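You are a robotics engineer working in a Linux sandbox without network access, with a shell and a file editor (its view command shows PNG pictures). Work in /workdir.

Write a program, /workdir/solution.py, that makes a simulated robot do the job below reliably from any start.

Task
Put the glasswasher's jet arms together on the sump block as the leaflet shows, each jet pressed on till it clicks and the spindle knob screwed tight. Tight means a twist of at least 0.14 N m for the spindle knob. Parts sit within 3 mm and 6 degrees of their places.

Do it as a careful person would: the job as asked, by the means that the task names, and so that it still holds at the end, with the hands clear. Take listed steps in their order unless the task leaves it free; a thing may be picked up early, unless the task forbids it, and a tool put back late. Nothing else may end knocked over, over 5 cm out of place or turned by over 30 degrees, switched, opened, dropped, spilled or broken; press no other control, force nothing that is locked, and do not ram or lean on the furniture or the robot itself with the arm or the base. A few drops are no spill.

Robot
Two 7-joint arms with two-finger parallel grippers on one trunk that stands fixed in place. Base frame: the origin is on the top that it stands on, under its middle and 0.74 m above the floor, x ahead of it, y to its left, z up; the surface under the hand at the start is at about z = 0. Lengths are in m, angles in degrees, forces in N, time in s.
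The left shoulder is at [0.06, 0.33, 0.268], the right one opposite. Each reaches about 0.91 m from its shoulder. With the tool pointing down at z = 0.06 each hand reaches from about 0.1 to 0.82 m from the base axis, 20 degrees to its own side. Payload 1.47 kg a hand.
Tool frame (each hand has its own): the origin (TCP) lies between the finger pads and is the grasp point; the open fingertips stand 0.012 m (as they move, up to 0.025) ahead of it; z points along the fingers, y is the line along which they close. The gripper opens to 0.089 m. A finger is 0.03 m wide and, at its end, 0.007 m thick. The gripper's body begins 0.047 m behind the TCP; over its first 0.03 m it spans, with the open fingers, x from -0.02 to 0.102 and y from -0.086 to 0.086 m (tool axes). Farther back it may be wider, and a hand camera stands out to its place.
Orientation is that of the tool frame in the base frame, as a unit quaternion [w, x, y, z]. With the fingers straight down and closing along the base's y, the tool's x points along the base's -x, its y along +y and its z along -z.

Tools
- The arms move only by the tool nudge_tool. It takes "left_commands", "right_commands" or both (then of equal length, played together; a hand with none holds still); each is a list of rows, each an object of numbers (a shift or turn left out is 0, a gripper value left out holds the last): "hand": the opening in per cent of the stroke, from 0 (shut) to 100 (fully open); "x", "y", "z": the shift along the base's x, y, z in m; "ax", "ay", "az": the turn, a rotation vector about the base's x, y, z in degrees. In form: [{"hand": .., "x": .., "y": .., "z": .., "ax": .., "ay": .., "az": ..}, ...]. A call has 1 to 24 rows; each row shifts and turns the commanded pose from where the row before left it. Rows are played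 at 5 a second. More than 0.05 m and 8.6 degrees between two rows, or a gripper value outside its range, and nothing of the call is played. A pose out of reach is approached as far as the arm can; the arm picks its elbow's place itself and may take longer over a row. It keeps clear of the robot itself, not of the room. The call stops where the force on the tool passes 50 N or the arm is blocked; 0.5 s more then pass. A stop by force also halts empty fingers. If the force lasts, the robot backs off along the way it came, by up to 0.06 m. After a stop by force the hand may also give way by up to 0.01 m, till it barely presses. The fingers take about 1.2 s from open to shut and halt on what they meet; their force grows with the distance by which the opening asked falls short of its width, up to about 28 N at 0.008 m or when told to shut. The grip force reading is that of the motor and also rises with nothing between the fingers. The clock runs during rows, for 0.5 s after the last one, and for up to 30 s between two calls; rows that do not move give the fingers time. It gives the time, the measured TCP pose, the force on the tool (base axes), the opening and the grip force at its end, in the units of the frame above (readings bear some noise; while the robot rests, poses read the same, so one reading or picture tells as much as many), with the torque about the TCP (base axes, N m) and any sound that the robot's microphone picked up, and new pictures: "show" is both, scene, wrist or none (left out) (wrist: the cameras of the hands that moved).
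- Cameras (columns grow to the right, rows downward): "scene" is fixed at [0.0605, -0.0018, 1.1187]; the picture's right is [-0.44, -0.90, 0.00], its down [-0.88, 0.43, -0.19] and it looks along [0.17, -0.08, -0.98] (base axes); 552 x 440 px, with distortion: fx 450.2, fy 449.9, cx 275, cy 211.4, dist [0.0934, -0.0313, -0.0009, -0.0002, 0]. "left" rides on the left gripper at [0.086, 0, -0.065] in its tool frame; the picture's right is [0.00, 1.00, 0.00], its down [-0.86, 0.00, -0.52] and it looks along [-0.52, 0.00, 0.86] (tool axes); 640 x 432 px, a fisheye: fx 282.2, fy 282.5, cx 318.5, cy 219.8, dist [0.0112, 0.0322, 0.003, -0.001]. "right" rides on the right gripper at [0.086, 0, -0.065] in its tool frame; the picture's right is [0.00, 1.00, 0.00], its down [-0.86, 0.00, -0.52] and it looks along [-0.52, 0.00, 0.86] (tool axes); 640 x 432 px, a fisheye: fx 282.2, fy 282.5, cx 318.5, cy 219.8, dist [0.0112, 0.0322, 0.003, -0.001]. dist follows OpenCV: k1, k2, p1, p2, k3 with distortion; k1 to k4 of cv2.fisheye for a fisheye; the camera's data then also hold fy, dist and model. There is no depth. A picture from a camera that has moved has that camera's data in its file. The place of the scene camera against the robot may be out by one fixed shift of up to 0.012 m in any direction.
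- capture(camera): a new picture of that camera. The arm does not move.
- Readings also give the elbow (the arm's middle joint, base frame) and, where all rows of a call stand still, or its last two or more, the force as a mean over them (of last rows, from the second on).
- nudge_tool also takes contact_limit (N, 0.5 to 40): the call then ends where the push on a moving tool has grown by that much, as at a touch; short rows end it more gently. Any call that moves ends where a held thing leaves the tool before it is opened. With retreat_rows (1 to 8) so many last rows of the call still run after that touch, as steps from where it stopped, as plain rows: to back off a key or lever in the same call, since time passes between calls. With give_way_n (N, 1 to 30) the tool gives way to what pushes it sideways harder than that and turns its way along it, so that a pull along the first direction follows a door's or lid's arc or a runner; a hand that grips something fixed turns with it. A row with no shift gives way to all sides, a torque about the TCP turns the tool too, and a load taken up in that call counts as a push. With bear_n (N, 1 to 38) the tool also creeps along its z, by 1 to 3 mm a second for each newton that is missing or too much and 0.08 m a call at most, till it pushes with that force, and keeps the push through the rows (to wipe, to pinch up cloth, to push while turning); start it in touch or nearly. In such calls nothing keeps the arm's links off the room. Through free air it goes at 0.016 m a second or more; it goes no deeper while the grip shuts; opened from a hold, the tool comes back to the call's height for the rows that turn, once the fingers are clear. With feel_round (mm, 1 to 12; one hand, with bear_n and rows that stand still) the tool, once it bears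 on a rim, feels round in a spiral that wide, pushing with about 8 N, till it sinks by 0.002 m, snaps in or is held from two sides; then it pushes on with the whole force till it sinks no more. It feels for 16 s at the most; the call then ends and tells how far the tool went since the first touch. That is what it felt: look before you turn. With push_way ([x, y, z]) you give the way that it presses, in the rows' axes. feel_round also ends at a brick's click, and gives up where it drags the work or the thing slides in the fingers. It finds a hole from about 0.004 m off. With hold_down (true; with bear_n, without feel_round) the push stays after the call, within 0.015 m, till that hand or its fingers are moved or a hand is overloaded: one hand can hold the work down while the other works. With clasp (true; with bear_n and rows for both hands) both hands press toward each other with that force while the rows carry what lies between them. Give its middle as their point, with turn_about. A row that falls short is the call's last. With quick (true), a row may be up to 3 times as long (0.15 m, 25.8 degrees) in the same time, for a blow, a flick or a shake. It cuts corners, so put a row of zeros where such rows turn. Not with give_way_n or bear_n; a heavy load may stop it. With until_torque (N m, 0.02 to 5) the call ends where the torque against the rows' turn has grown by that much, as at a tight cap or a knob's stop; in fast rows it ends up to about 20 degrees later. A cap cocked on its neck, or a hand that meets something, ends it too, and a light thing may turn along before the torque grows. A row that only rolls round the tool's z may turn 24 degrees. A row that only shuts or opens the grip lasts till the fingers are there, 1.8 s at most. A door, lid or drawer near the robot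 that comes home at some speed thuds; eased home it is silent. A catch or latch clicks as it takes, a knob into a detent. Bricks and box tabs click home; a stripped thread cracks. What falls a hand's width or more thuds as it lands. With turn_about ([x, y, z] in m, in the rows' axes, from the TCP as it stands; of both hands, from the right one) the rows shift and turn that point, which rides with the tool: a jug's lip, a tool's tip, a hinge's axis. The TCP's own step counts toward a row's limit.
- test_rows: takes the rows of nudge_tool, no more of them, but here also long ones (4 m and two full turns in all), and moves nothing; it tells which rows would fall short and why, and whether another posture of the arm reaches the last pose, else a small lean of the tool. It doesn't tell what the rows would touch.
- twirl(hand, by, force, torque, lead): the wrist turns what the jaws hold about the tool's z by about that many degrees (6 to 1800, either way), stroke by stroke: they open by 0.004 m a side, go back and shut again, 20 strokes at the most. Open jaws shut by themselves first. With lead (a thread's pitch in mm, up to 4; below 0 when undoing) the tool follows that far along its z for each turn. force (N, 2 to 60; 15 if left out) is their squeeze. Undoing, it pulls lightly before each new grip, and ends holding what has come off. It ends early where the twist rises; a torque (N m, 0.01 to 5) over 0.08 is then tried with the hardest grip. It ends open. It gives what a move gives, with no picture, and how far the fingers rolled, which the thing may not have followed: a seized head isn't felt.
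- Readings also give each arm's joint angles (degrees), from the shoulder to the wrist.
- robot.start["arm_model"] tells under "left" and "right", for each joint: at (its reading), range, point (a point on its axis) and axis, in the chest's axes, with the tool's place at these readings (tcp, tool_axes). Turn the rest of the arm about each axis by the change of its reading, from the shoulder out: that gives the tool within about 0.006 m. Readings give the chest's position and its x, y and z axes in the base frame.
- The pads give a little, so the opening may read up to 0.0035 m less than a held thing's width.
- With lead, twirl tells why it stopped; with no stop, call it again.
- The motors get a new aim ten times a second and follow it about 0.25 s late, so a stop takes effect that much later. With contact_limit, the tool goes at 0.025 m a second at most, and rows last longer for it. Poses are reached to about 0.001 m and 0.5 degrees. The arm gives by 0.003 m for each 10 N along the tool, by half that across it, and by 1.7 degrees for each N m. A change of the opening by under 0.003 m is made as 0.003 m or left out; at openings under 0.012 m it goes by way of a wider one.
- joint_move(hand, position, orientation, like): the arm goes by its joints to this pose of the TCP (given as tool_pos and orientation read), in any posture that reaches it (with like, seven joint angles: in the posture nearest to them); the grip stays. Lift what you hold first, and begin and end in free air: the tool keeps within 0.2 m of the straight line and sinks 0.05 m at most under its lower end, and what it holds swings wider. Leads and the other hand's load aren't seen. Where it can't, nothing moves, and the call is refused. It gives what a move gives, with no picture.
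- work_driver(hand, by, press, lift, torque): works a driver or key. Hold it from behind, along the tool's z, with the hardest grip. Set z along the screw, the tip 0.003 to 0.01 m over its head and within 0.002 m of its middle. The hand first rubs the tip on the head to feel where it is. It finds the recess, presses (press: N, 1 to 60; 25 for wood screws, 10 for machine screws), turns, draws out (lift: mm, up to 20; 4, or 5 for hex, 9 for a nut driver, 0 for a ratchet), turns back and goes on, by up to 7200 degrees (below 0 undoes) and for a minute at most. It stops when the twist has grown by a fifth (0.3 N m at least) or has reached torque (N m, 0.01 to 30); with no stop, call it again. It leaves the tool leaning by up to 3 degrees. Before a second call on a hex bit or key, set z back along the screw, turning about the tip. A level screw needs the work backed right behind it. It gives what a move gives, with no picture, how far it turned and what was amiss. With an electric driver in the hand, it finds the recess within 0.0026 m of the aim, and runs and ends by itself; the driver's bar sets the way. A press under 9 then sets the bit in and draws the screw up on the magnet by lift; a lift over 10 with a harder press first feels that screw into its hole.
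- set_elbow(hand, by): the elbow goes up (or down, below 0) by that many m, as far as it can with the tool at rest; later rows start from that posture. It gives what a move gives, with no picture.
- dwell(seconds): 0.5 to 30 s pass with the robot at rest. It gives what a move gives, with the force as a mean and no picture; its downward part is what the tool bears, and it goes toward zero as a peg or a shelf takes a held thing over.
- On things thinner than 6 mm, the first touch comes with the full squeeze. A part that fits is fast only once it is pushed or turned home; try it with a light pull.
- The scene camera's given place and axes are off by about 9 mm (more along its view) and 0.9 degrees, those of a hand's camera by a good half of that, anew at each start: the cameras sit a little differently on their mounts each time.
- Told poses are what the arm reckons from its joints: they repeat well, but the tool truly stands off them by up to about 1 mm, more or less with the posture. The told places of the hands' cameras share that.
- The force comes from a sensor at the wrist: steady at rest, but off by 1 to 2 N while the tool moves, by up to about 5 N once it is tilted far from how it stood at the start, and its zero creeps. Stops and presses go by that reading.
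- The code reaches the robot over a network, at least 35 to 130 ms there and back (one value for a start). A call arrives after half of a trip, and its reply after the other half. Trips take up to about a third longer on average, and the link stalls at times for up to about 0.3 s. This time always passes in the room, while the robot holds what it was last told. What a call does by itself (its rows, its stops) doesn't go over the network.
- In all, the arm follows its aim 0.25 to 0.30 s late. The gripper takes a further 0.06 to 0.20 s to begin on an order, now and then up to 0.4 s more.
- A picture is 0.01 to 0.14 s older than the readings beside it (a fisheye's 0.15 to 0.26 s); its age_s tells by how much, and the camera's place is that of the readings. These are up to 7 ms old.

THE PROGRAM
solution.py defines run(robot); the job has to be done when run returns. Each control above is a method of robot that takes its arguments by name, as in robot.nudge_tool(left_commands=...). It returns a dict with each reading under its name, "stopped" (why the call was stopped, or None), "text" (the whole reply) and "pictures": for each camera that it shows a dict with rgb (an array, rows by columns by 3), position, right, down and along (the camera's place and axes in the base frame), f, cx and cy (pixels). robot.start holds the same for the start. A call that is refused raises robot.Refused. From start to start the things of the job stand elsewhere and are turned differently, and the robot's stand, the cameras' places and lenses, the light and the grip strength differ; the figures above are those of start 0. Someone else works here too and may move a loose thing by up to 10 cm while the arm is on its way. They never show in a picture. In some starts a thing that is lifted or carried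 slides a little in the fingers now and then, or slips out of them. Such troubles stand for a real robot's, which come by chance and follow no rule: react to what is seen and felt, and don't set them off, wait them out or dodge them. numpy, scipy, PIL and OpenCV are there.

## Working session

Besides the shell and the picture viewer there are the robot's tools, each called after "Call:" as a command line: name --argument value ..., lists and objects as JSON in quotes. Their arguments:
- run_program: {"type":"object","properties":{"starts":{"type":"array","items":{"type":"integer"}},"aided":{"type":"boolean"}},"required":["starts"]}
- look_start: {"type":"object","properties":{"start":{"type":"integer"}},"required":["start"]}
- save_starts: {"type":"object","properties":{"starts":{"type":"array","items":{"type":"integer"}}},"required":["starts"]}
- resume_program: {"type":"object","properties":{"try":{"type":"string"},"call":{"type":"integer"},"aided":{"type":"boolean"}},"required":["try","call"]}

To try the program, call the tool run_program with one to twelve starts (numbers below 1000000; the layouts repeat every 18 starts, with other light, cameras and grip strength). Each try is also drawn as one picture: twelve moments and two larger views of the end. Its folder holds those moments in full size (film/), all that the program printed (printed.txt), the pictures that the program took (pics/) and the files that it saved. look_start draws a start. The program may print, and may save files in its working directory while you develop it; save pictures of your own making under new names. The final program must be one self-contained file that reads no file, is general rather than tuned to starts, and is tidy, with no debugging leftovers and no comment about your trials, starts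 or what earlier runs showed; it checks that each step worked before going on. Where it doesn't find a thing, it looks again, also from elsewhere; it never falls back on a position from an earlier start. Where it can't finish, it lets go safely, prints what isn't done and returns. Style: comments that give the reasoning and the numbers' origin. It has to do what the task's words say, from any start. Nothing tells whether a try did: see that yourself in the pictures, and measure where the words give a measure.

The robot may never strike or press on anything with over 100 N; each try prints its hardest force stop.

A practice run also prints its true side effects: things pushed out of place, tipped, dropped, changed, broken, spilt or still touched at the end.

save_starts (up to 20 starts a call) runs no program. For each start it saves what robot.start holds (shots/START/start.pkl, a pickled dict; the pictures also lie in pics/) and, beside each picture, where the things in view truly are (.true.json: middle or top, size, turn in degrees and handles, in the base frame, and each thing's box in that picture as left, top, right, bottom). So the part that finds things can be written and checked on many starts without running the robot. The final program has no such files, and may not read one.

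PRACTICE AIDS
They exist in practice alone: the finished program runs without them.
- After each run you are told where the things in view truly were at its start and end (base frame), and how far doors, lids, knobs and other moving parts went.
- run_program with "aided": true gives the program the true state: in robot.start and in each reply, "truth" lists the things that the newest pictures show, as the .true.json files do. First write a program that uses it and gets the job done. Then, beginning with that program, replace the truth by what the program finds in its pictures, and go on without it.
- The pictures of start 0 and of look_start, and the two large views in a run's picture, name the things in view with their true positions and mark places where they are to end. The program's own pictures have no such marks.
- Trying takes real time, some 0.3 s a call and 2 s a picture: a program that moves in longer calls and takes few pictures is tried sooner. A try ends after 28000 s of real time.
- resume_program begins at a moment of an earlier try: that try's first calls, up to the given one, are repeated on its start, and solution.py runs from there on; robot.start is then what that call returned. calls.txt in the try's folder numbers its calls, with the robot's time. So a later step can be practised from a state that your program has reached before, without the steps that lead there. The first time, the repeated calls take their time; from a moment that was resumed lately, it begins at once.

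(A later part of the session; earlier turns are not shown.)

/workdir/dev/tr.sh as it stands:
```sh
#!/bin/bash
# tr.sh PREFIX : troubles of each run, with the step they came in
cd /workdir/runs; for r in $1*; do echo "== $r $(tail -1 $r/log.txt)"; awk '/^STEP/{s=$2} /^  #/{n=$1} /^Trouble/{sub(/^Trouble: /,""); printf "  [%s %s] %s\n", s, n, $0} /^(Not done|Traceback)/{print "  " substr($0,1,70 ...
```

Call:
run_program --starts '[142,143,144,145,146,147,148,149,150]' --aided true

```text
start 142: the program ran to its end; ended at 1074 s after 804 calls; force stops 0; side effects: none; picture: runs/050_start142/film.png
truly, at the start (base frame, m): filter middle [0.144, -0.171, 0.025], turned 159.0 degrees; overflow pipe middle [0.21, -0.157, 0.026], turned -165.0 degrees; slip ring middle [0.16, -0.014, 0.005], turned -129.0 degrees; slip ring middle [0.286, 0.3, 0.005], turned -109.0 degrees; wash arm middle [0.422, 0.17, 0.014], turned 94.0 degrees; spacer middle [0.33, -0.329, 0.011], turned 150.0 degrees; rinse arm middle [0.105, 0.192, 0.011], turned -31.0 degrees; blue jet middle [0.432, -0.266, 0.009], turned 6.0 degrees; blue jet middle [0.162, 0.057, 0.009], turned 9.0 degrees; blue jet middle [0.456, -0.199, 0.009], turned 166.0 degrees; blue jet middle [0.372, -0.015, 0.009], turned 16.0 degrees; blue jet middle [0.433, -0.066, 0.009], turned -10.0 degrees; blue jet middle [0.156, -0.067, 0.009], turned -5.0 degrees; red jet middle [0.193, -0.443, 0.009], turned -150.0 degrees; red jet middle [0.346, -0.376, 0.009], turned 50.0 degrees; spindle knob middle [0.341, -0.504, 0.008], turned 97.0 degrees
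truly, at the end (base frame, m): filter middle [0.324, -0.236, 0.033], turned 69.0 degrees; overflow pipe middle [0.325, -0.1, 0.034], turned 165.0 degrees; slip ring middle [0.325, -0.167, 0.136], turned -109.0 degrees; wash arm middle [0.325, -0.168, 0.089], turned 90.0 degrees; spacer middle [0.325, -0.168, 0.106], turned -72.0 degrees; rinse arm middle [0.325, -0.167, 0.128], turned 0.0 degrees; blue jet middle [0.324, -0.252, 0.104], turned 85.0 degrees; blue jet middle [0.324, -0.288, 0.104], turned 18.0 degrees; blue jet middle [0.326, -0.084, 0.104], turned -144.0 degrees; blue jet middle [0.326, -0.12, 0.104], turned 107.0 degrees; blue jet middle [0.325, -0.216, 0.104], turned 41.0 degrees; blue jet middle [0.326, -0.048, 0.104], turned -16.0 degrees; red jet middle [0.225, -0.168, 0.14], turned -110.0 degrees; red jet middle [0.425, -0.167, 0.14], turned 89.0 degrees; spindle knob middle [0.325, -0.168, 0.149], turned 158.0 degrees

start 143: the program ran to its end; ended at 962 s after 709 calls; force stops 0; side effects: none; picture: runs/050_start143/film.png
truly, at the start (base frame, m): filter middle [0.19, -0.256, 0.025], turned 136.0 degrees; overflow pipe middle [0.32, -0.619, 0.026], turned 30.0 degrees; slip ring middle [0.533, 0.153, 0.005], turned -112.0 degrees; slip ring middle [0.37, -0.104, 0.005], turned -153.0 degrees; wash arm middle [0.413, 0.251, 0.014], turned 85.0 degrees; spacer middle [0.173, -0.422, 0.011], turned -118.0 degrees; rinse arm middle [0.137, 0.172, 0.011], turned -147.0 degrees; blue jet middle [0.475, 0.011, 0.009], turned -105.0 degrees; blue jet middle [0.24, -0.111, 0.009], turned 89.0 degrees; blue jet middle [0.433, 0.068, 0.009], turned 33.0 degrees; blue jet middle [0.319, -0.083, 0.009], turned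 -75.0 degrees; blue jet middle [0.214, -0.175, 0.009], turned -145.0 degrees; blue jet middle [0.071, -0.128, 0.009], turned 72.0 degrees; red jet middle [0.374, -0.525, 0.009], turned 162.0 degrees; red jet middle [0.268, -0.58, 0.009], turned -109.0 degrees; spindle knob middle [0.433, -0.395, 0.008], turned 61.0 degrees
truly, at the end (base frame, m): filter middle [0.326, -0.336, 0.033], turned 66.0 degrees; overflow pipe middle [0.326, -0.199, 0.034], turned 15.0 degrees; slip ring middle [0.325, -0.268, 0.136], turned -102.0 degrees; wash arm middle [0.326, -0.268, 0.089], turned 90.0 degrees; spacer middle [0.325, -0.268, 0.106], turned -77.0 degrees; rinse arm middle [0.325, -0.267, 0.128], turned 0.0 degrees; blue jet middle [0.325, -0.352, 0.104], turned 121.0 degrees; blue jet middle [0.326, -0.22, 0.104], turned 137.0 degrees; blue jet middle [0.326, -0.184, 0.104], turned 73.0 degrees; blue jet middle [0.325, -0.316, 0.104], turned -74.0 degrees; blue jet middle [0.325, -0.388, 0.104], turned 71.0 degrees; blue jet middle [0.326, -0.148, 0.104], turned 82.0 degrees; red jet middle [0.425, -0.267, 0.14], turned -168.0 degrees; red jet middle [0.225, -0.267, 0.14], turned -58.0 degrees; spindle knob middle [0.325, -0.268, 0.149], turned 81.0 degrees

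start 144: the program ran to its end; ended at 922 s after 695 calls; force stops 0; side effects: none; picture: runs/050_start144/film.png
truly, at the start (base frame, m): filter middle [0.221, -0.498, 0.025], turned -133.0 degrees; overflow pipe middle [0.207, -0.087, 0.026], turned 68.0 degrees; slip ring middle [0.463, 0.136, 0.005], turned -168.0 degrees; slip ring middle [0.152, -0.084, 0.005], turned -115.0 degrees; wash arm middle [0.399, 0.279, 0.014], turned -90.0 degrees; spacer middle [0.434, -0.355, 0.011], turned 149.0 degrees; rinse arm middle [0.302, 0.332, 0.011], turned -96.0 degrees; blue jet middle [0.442, -0.17, 0.009], turned 25.0 degrees; blue jet middle [0.378, 0.032, 0.009], turned 113.0 degrees; blue jet middle [0.294, 0.139, 0.009], turned 133.0 degrees; blue jet middle [0.229, 0.207, 0.009], turned 94.0 degrees; blue jet middle [0.064, -0.085, 0.009], turned -17.0 degrees; blue jet middle [0.587, 0.217, 0.009], turned 114.0 degrees; red jet middle [0.419, -0.102, 0.009], turned 79.0 degrees; red jet middle [0.224, -0.387, 0.009], turned -75.0 degrees; spindle knob middle [0.154, -0.204, 0.008], turned 27.0 degrees
truly, at the end (base frame, m): filter middle [0.324, -0.235, 0.033], turned -23.0 degrees; overflow pipe middle [0.325, -0.1, 0.034], turned 77.0 degrees; slip ring middle [0.325, -0.168, 0.136], turned -149.0 degrees; wash arm middle [0.325, -0.168, 0.089], turned -90.0 degrees; spacer middle [0.325, -0.167, 0.106], turned -150.0 degrees; rinse arm middle [0.325, -0.168, 0.128], turned 180.0 degrees; blue jet middle [0.325, -0.12, 0.104], turned 99.0 degrees; blue jet middle [0.325, -0.216, 0.104], turned 155.0 degrees; blue jet middle [0.325, -0.252, 0.104], turned 163.0 degrees; blue jet middle [0.325, -0.048, 0.104], turned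 114.0 degrees; blue jet middle [0.325, -0.288, 0.104], turned 122.0 degrees; blue jet middle [0.325, -0.084, 0.104], turned 37.0 degrees; red jet middle [0.425, -0.168, 0.14], turned -13.0 degrees; red jet middle [0.225, -0.168, 0.14], turned -20.0 degrees; spindle knob middle [0.325, -0.168, 0.149], turned -73.0 degrees

start 145: the program ran to its end; ended at 1078 s after 774 calls; force stops 0; side effects: none; picture: runs/050_start145/film.png
truly, at the start (base frame, m): filter middle [0.405, -0.444, 0.025], turned 139.0 degrees; overflow pipe middle [0.293, -0.37, 0.026], turned -96.0 degrees; slip ring middle [0.364, -0.02, 0.005], turned -92.0 degrees; slip ring middle [0.424, 0.053, 0.005], turned 126.0 degrees; wash arm middle [0.459, 0.344, 0.014], turned -94.0 degrees; spacer middle [0.242, -0.317, 0.011], turned -22.0 degrees; rinse arm middle [0.33, 0.27, 0.011], turned -101.0 degrees; blue jet middle [0.176, 0.026, 0.009], turned -111.0 degrees; blue jet middle [0.424, -0.06, 0.009], turned 112.0 degrees; blue jet middle [0.217, -0.22, 0.009], turned -116.0 degrees; blue jet middle [0.209, 0.176, 0.009], turned -24.0 degrees; blue jet middle [0.083, -0.139, 0.009], turned -125.0 degrees; red jet middle [0.418, -0.158, 0.009], turned -58.0 degrees; red jet middle [0.128, -0.18, 0.009], turned 155.0 degrees; spindle knob middle [0.174, -0.44, 0.008], turned -131.0 degrees; jet arm leaflet middle [0.585, -0.135, 0.133], turned -86.0 degrees
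truly, at the end (base frame, m): filter middle [0.326, -0.236, 0.033], turned -141.0 degrees; overflow pipe middle [0.325, -0.1, 0.034], turned -145.0 degrees; slip ring middle [0.325, -0.167, 0.136], turned 84.0 degrees; wash arm middle [0.325, -0.168, 0.089], turned 90.0 degrees; spacer middle [0.325, -0.168, 0.106], turned -57.0 degrees; rinse arm middle [0.325, -0.167, 0.128], turned -1.0 degrees; blue jet middle [0.325, -0.12, 0.104], turned -90.0 degrees; blue jet middle [0.325, -0.216, 0.104], turned 161.0 degrees; blue jet middle [0.325, -0.084, 0.104], turned 75.0 degrees; blue jet middle [0.325, -0.252, 0.104], turned -2.0 degrees; blue jet middle [0.325, -0.048, 0.104], turned 36.0 degrees; blue jet middle [0.325, -0.288, 0.104], turned -109.0 degrees; red jet middle [0.425, -0.169, 0.14], turned -74.0 degrees; red jet middle [0.225, -0.165, 0.14], turned 12.0 degrees; spindle knob middle [0.325, -0.167, 0.149], turned -57.0 degrees

start 146: the program ran to its end; ended at 914 s after 676 calls; force stops 0; side effects: none; picture: runs/050_start146/film.png
truly, at the start (base frame, m): filter middle [0.215, -0.342, 0.025], turned 130.0 degrees; overflow pipe middle [0.419, -0.435, 0.026], turned 52.0 degrees; slip ring middle [0.161, 0.205, 0.005], turned 75.0 degrees; slip ring middle [0.098, -0.064, 0.005], turned -2.0 degrees; wash arm middle [0.56, 0.297, 0.014], turned 64.0 degrees; spacer middle [0.368, -0.372, 0.011], turned -35.0 degrees; rinse arm middle [0.368, 0.315, 0.011], turned 65.0 degrees; blue jet middle [0.296, -0.017, 0.009], turned -155.0 degrees; blue jet middle [0.187, -0.155, 0.009], turned 30.0 degrees; blue jet middle [0.365, 0.062, 0.009], turned -13.0 degrees; blue jet middle [0.219, -0.016, 0.009], turned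 -44.0 degrees; blue jet middle [0.327, 0.164, 0.009], turned 95.0 degrees; blue jet middle [0.441, -0.204, 0.009], turned -33.0 degrees; red jet middle [0.221, -0.409, 0.009], turned 154.0 degrees; red jet middle [0.192, -0.108, 0.009], turned -36.0 degrees; spindle knob middle [0.328, -0.424, 0.008], turned -15.0 degrees
truly, at the end (base frame, m): filter middle [0.326, -0.236, 0.033], turned 50.0 degrees; overflow pipe middle [0.326, -0.099, 0.034], turned 12.0 degrees; slip ring middle [0.325, -0.168, 0.136], turned 125.0 degrees; wash arm middle [0.325, -0.168, 0.089], turned -90.0 degrees; spacer middle [0.325, -0.167, 0.106], turned 9.0 degrees; rinse arm middle [0.325, -0.168, 0.128], turned 1.0 degrees; blue jet middle [0.325, -0.048, 0.104], turned -180.0 degrees; blue jet middle [0.325, -0.288, 0.104], turned -131.0 degrees; blue jet middle [0.325, -0.216, 0.104], turned 27.0 degrees; blue jet middle [0.325, -0.252, 0.104], turned -15.0 degrees; blue jet middle [0.325, -0.084, 0.104], turned 47.0 degrees; blue jet middle [0.325, -0.12, 0.104], turned 36.0 degrees; red jet middle [0.225, -0.169, 0.14], turned -176.0 degrees; red jet middle [0.425, -0.166, 0.14], turned -121.0 degrees; spindle knob middle [0.325, -0.168, 0.149], turned 35.0 degrees

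start 147: the program ran to its end; ended at 1017 s after 765 calls; force stops 0; side effects: none; picture: runs/050_start147/film.png
truly, at the start (base frame, m): filter middle [0.273, -0.347, 0.025], turned 36.0 degrees; overflow pipe middle [0.426, -0.184, 0.026], turned 178.0 degrees; slip ring middle [0.289, 0.123, 0.005], turned 45.0 degrees; slip ring middle [0.259, 0.248, 0.005], turned -16.0 degrees; wash arm middle [0.47, 0.264, 0.014], turned -115.0 degrees; spacer middle [0.396, -0.359, 0.011], turned 140.0 degrees; rinse arm middle [0.351, 0.246, 0.011], turned -91.0 degrees; blue jet middle [0.378, 0.048, 0.009], turned -155.0 degrees; blue jet middle [0.128, -0.006, 0.009], turned -165.0 degrees; blue jet middle [0.165, -0.138, 0.009], turned -117.0 degrees; blue jet middle [0.218, -0.249, 0.009], turned -29.0 degrees; blue jet middle [0.106, 0.14, 0.009], turned 26.0 degrees; blue jet middle [0.219, -0.009, 0.009], turned 75.0 degrees; red jet middle [0.122, -0.064, 0.009], turned -109.0 degrees; red jet middle [0.343, -0.415, 0.009], turned 112.0 degrees; spindle knob middle [0.291, -0.532, 0.008], turned -66.0 degrees
truly, at the end (base frame, m): filter middle [0.326, -0.235, 0.033], turned 4.0 degrees; overflow pipe middle [0.325, -0.099, 0.034], turned 98.0 degrees; slip ring middle [0.324, -0.168, 0.136], turned -77.0 degrees; wash arm middle [0.325, -0.168, 0.089], turned 90.0 degrees; spacer middle [0.325, -0.168, 0.106], turned -177.0 degrees; rinse arm middle [0.325, -0.168, 0.128], turned 0.0 degrees; blue jet middle [0.325, -0.216, 0.104], turned -115.0 degrees; blue jet middle [0.326, -0.252, 0.104], turned -156.0 degrees; blue jet middle [0.325, -0.084, 0.104], turned -84.0 degrees; blue jet middle [0.325, -0.048, 0.104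], turned 161.0 degrees; blue jet middle [0.326, -0.288, 0.104], turned 137.0 degrees; blue jet middle [0.325, -0.12, 0.104], turned 104.0 degrees; red jet middle [0.225, -0.167, 0.14], turned 160.0 degrees; red jet middle [0.425, -0.169, 0.14], turned 135.0 degrees; spindle knob middle [0.325, -0.168, 0.149], turned 5.0 degrees

start 148: the program ran to its end; ended at 1167 s after 827 calls; force stops 0; side effects: none; picture: runs/050_start148/film.png
truly, at the start (base frame, m): filter middle [0.439, -0.162, 0.025], turned -172.0 degrees; overflow pipe middle [0.3, -0.074, 0.026], turned 4.0 degrees; slip ring middle [0.33, -0.004, 0.005], turned -155.0 degrees; slip ring middle [0.213, 0.005, 0.005], turned -6.0 degrees; wash arm middle [0.439, 0.212, 0.014], turned -90.0 degrees; spacer middle [0.223, -0.407, 0.011], turned 171.0 degrees; rinse arm middle [0.258, 0.288, 0.011], turned 72.0 degrees; blue jet middle [0.379, 0.029, 0.009], turned 64.0 degrees; blue jet middle [0.362, -0.054, 0.009], turned 14.0 degrees; blue jet middle [0.129, -0.116, 0.009], turned -35.0 degrees; blue jet middle [0.35, 0.149, 0.009], turned -4.0 degrees; blue jet middle [0.412, -0.083, 0.009], turned -15.0 degrees; blue jet middle [0.207, -0.248, 0.009], turned -121.0 degrees; red jet middle [0.206, -0.475, 0.009], turned 67.0 degrees; red jet middle [0.361, -0.521, 0.009], turned 160.0 degrees; spindle knob middle [0.162, -0.26, 0.008], turned -105.0 degrees
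truly, at the end (base frame, m): filter middle [0.324, -0.285, 0.033], turned -132.0 degrees; overflow pipe middle [0.324, -0.15, 0.034], turned -128.0 degrees; slip ring middle [0.324, -0.217, 0.136], turned -64.0 degrees; wash arm middle [0.324, -0.218, 0.089], turned -90.0 degrees; spacer middle [0.323, -0.218, 0.106], turned -123.0 degrees; rinse arm middle [0.324, -0.218, 0.128], turned 0.0 degrees; blue jet middle [0.324, -0.266, 0.104], turned 106.0 degrees; blue jet middle [0.324, -0.17, 0.104], turned 62.0 degrees; blue jet middle [0.324, -0.338, 0.104], turned 165.0 degrees; blue jet middle [0.323, -0.134, 0.104], turned -68.0 degrees; blue jet middle [0.324, -0.302, 0.104], turned 47.0 degrees; blue jet middle [0.323, -0.098, 0.104], turned 100.0 degrees; red jet middle [0.224, -0.218, 0.14], turned 110.0 degrees; red jet middle [0.424, -0.217, 0.14], turned -168.0 degrees; spindle knob middle [0.324, -0.217, 0.149], turned 118.0 degrees

start 149: the program ran to its end; ended at 954 s after 706 calls; force stops 0; side effects: none; picture: runs/050_start149/film.png
truly, at the start (base frame, m): filter middle [0.175, -0.205, 0.025], turned -1.0 degrees; overflow pipe middle [0.339, -0.383, 0.026], turned -179.0 degrees; slip ring middle [0.297, 0.041, 0.005], turned -166.0 degrees; slip ring middle [0.108, 0.117, 0.005], turned -111.0 degrees; wash arm middle [0.399, 0.268, 0.014], turned -91.0 degrees; spacer middle [0.426, -0.265, 0.011], turned -7.0 degrees; rinse arm middle [0.307, 0.306, 0.011], turned -73.0 degrees; blue jet middle [0.147, -0.026, 0.009], turned 56.0 degrees; blue jet middle [0.49, 0.27, 0.009], turned -147.0 degrees; blue jet middle [0.234, -0.146, 0.009], turned 88.0 degrees; blue jet middle [0.423, -0.098, 0.009],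 turned 2.0 degrees; blue jet middle [0.2, -0.087, 0.009], turned -116.0 degrees; blue jet middle [0.359, 0.073, 0.009], turned 170.0 degrees; red jet middle [0.49, -0.454, 0.009], turned -46.0 degrees; red jet middle [0.121, -0.165, 0.009], turned -107.0 degrees; spindle knob middle [0.194, -0.404, 0.008], turned -95.0 degrees
truly, at the end (base frame, m): filter middle [0.326, -0.235, 0.033], turned -131.0 degrees; overflow pipe middle [0.325, -0.1, 0.034], turned 131.0 degrees; slip ring middle [0.325, -0.167, 0.136], turned -163.0 degrees; wash arm middle [0.325, -0.168, 0.089], turned -90.0 degrees; spacer middle [0.325, -0.167, 0.106], turned 15.0 degrees; rinse arm middle [0.325, -0.167, 0.128], turned 0.0 degrees; blue jet middle [0.325, -0.12, 0.104], turned 78.0 degrees; blue jet middle [0.325, -0.084, 0.104], turned 134.0 degrees; blue jet middle [0.325, -0.048, 0.104], turned 178.0 degrees; blue jet middle [0.325, -0.216, 0.104], turned 63.0 degrees; blue jet middle [0.326, -0.288, 0.104], turned -88.0 degrees; blue jet middle [0.326, -0.252, 0.104], turned -152.0 degrees; red jet middle [0.425, -0.168, 0.14], turned -27.0 degrees; red jet middle [0.225, -0.167, 0.14], turned 56.0 degrees; spindle knob middle [0.325, -0.167, 0.149], turned -29.0 degrees

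start 150: the program ran to its end; ended at 1082 s after 767 calls; force stops 0; side effects: none; picture: runs/050_start150/film.png
truly, at the start (base frame, m): filter middle [0.53, -0.538, 0.025], turned -137.0 degrees; overflow pipe middle [0.217, -0.581, 0.026], turned -107.0 degrees; slip ring middle [0.277, 0.034, 0.005], turned 43.0 degrees; slip ring middle [0.212, 0.154, 0.005], turned 19.0 degrees; wash arm middle [0.42, 0.312, 0.014], turned 79.0 degrees; spacer middle [0.303, -0.378, 0.011], turned 36.0 degrees; rinse arm middle [0.336, 0.248, 0.011], turned -91.0 degrees; blue jet middle [0.443, -0.188, 0.009], turned -161.0 degrees; blue jet middle [0.45, 0.056, 0.009], turned -10.0 degrees; blue jet middle [0.229, -0.027, 0.009], turned -7.0 degrees; blue jet middle [0.174, -0.07, 0.009], turned -142.0 degrees; blue jet middle [0.442, -0.059, 0.009], turned 135.0 degrees; blue jet middle [0.159, 0.065, 0.009], turned 164.0 degrees; red jet middle [0.431, -0.348, 0.009], turned -77.0 degrees; red jet middle [0.125, -0.266, 0.009], turned -145.0 degrees; spindle knob middle [0.522, -0.438, 0.008], turned 125.0 degrees
truly, at the end (base frame, m): filter middle [0.325, -0.285, 0.033], turned -60.0 degrees; overflow pipe middle [0.326, -0.15, 0.034], turned -107.0 degrees; slip ring middle [0.325, -0.218, 0.071], turned 6.0 degrees; slip ring middle [0.212, 0.154, 0.005], turned 19.0 degrees; wash arm middle [0.42, 0.312, 0.014], turned 79.0 degrees; spacer middle [0.303, -0.378, 0.011], turned 36.0 degrees; rinse arm middle [0.336, 0.248, 0.011], turned -91.0 degrees; blue jet middle [0.443, -0.188, 0.009], turned -161.0 degrees; blue jet middle [0.45, 0.056, 0.009], turned -10.0 degrees; blue jet middle [0.229, -0.027, 0.009], turned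 -7.0 degrees; blue jet middle [0.174, -0.07, 0.009], turned -142.0 degrees; blue jet middle [0.442, -0.059, 0.009], turned 135.0 degrees; blue jet middle [0.159, 0.065, 0.009], turned 164.0 degrees; red jet middle [0.431, -0.348, 0.009], turned -77.0 degrees; red jet middle [0.125, -0.266, 0.009], turned -145.0 degrees; spindle knob middle [0.522, -0.438, 0.008], turned 125.0 degrees
```

```bash
cd /workdir; ls runs | tail -15; dev/tr.sh 050 2>&1 | cut -c1-220 | head -120
```

```text
044_start133
045_start135
046_start133
047_start135
048_start134
049_start133
050_start142
050_start143
050_start144
050_start145
050_start146
050_start147
050_start148
050_start149
050_start150
== 050_start142 cpu 52
  [2 #106] the fingers did not close on the slip ring as they should.
  [11 #516] the rinse arm sits askew in the fingers.
== 050_start143 cpu 46
== 050_start144 cpu 45
== 050_start145 cpu 47
== 050_start146 cpu 44
== 050_start147 cpu 53
  [1 #70] the filter is not where it was.
  [13 #556] the red jet has slid in the fingers.
== 050_start148 cpu 65
  [3 #147] the wash arm is not where it was.
  [5 #279] the blue jet has slid in the fingers.
== 050_start149 cpu 42
== 050_start150 cpu 105
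  [1 #71] the filter is not where it was.
  [3 #229] no hand can take the part.
  [3 #335] no hand can take the part.
  [3 #444] no hand can take the part.
  [3 #550] no hand can take the part.
  [3 #656] no hand can take the part.
  [3 #765] no hand can take the part.
  Not done: fit the wash arm, fit the blue jet, fit the blue jet, fit th
```

```bash
cd /workdir; cat dev/tr.sh dev/seg.sh dev/build.sh; wc -l src/*.py; tail -30 runs/050_start150/printed.txt | cut -c1-250
```

```text
#!/bin/bash
# tr.sh PREFIX : troubles of each run, with the step they came in
cd /workdir/runs; for r in $1*; do echo "== $r $(tail -1 $r/log.txt)"; awk '/^STEP/{s=$2} /^  #/{n=$1} /^Trouble/{sub(/^Trouble: /,""); printf "  [%s %s] %s\n", s, n, $0} /^(Not done|Traceback)/{print "  " substr($0,1,70)}' $r/log.txt; done
#!/bin/bash
# seg.sh RUN A B : compact log between call numbers
awk -v a=$2 -v b=$3 '/^  #/{n=substr($1,2)+0} n>=a && n<=b' /workdir/runs/$1/log.txt | grep -v "rows': '1 '}" | grep -v ' capture ' | sed "s/nudge //; s/{'rows': //; s/'contact_limit'/cl/; s/'rows': //; s/'position': //; s/, / /g; s/'//g; s/}//g; s/ T\[[^]]*\]//; s/ t[0-9]* / /; s/  */ /g" | cut -c1-${W:-170}
#!/bin/bash
# build.sh [extra dev files]: concatenates the sources (and dev files) into solution.py
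cd /workdir; cat src/*.py "$@" > solution.py; python -m py_compile solution.py && wc -l solution.py
    69 src/a_geometry.py
   152 src/b_kit.py
    46 src/c_gripper.py
   219 src/d_view.py
   166 src/e_shapes.py
   343 src/f_find.py
   202 src/g_hand.py
   250 src/h_room.py
   283 src/i_scene.py
   501 src/j_job.py
  2231 total
```

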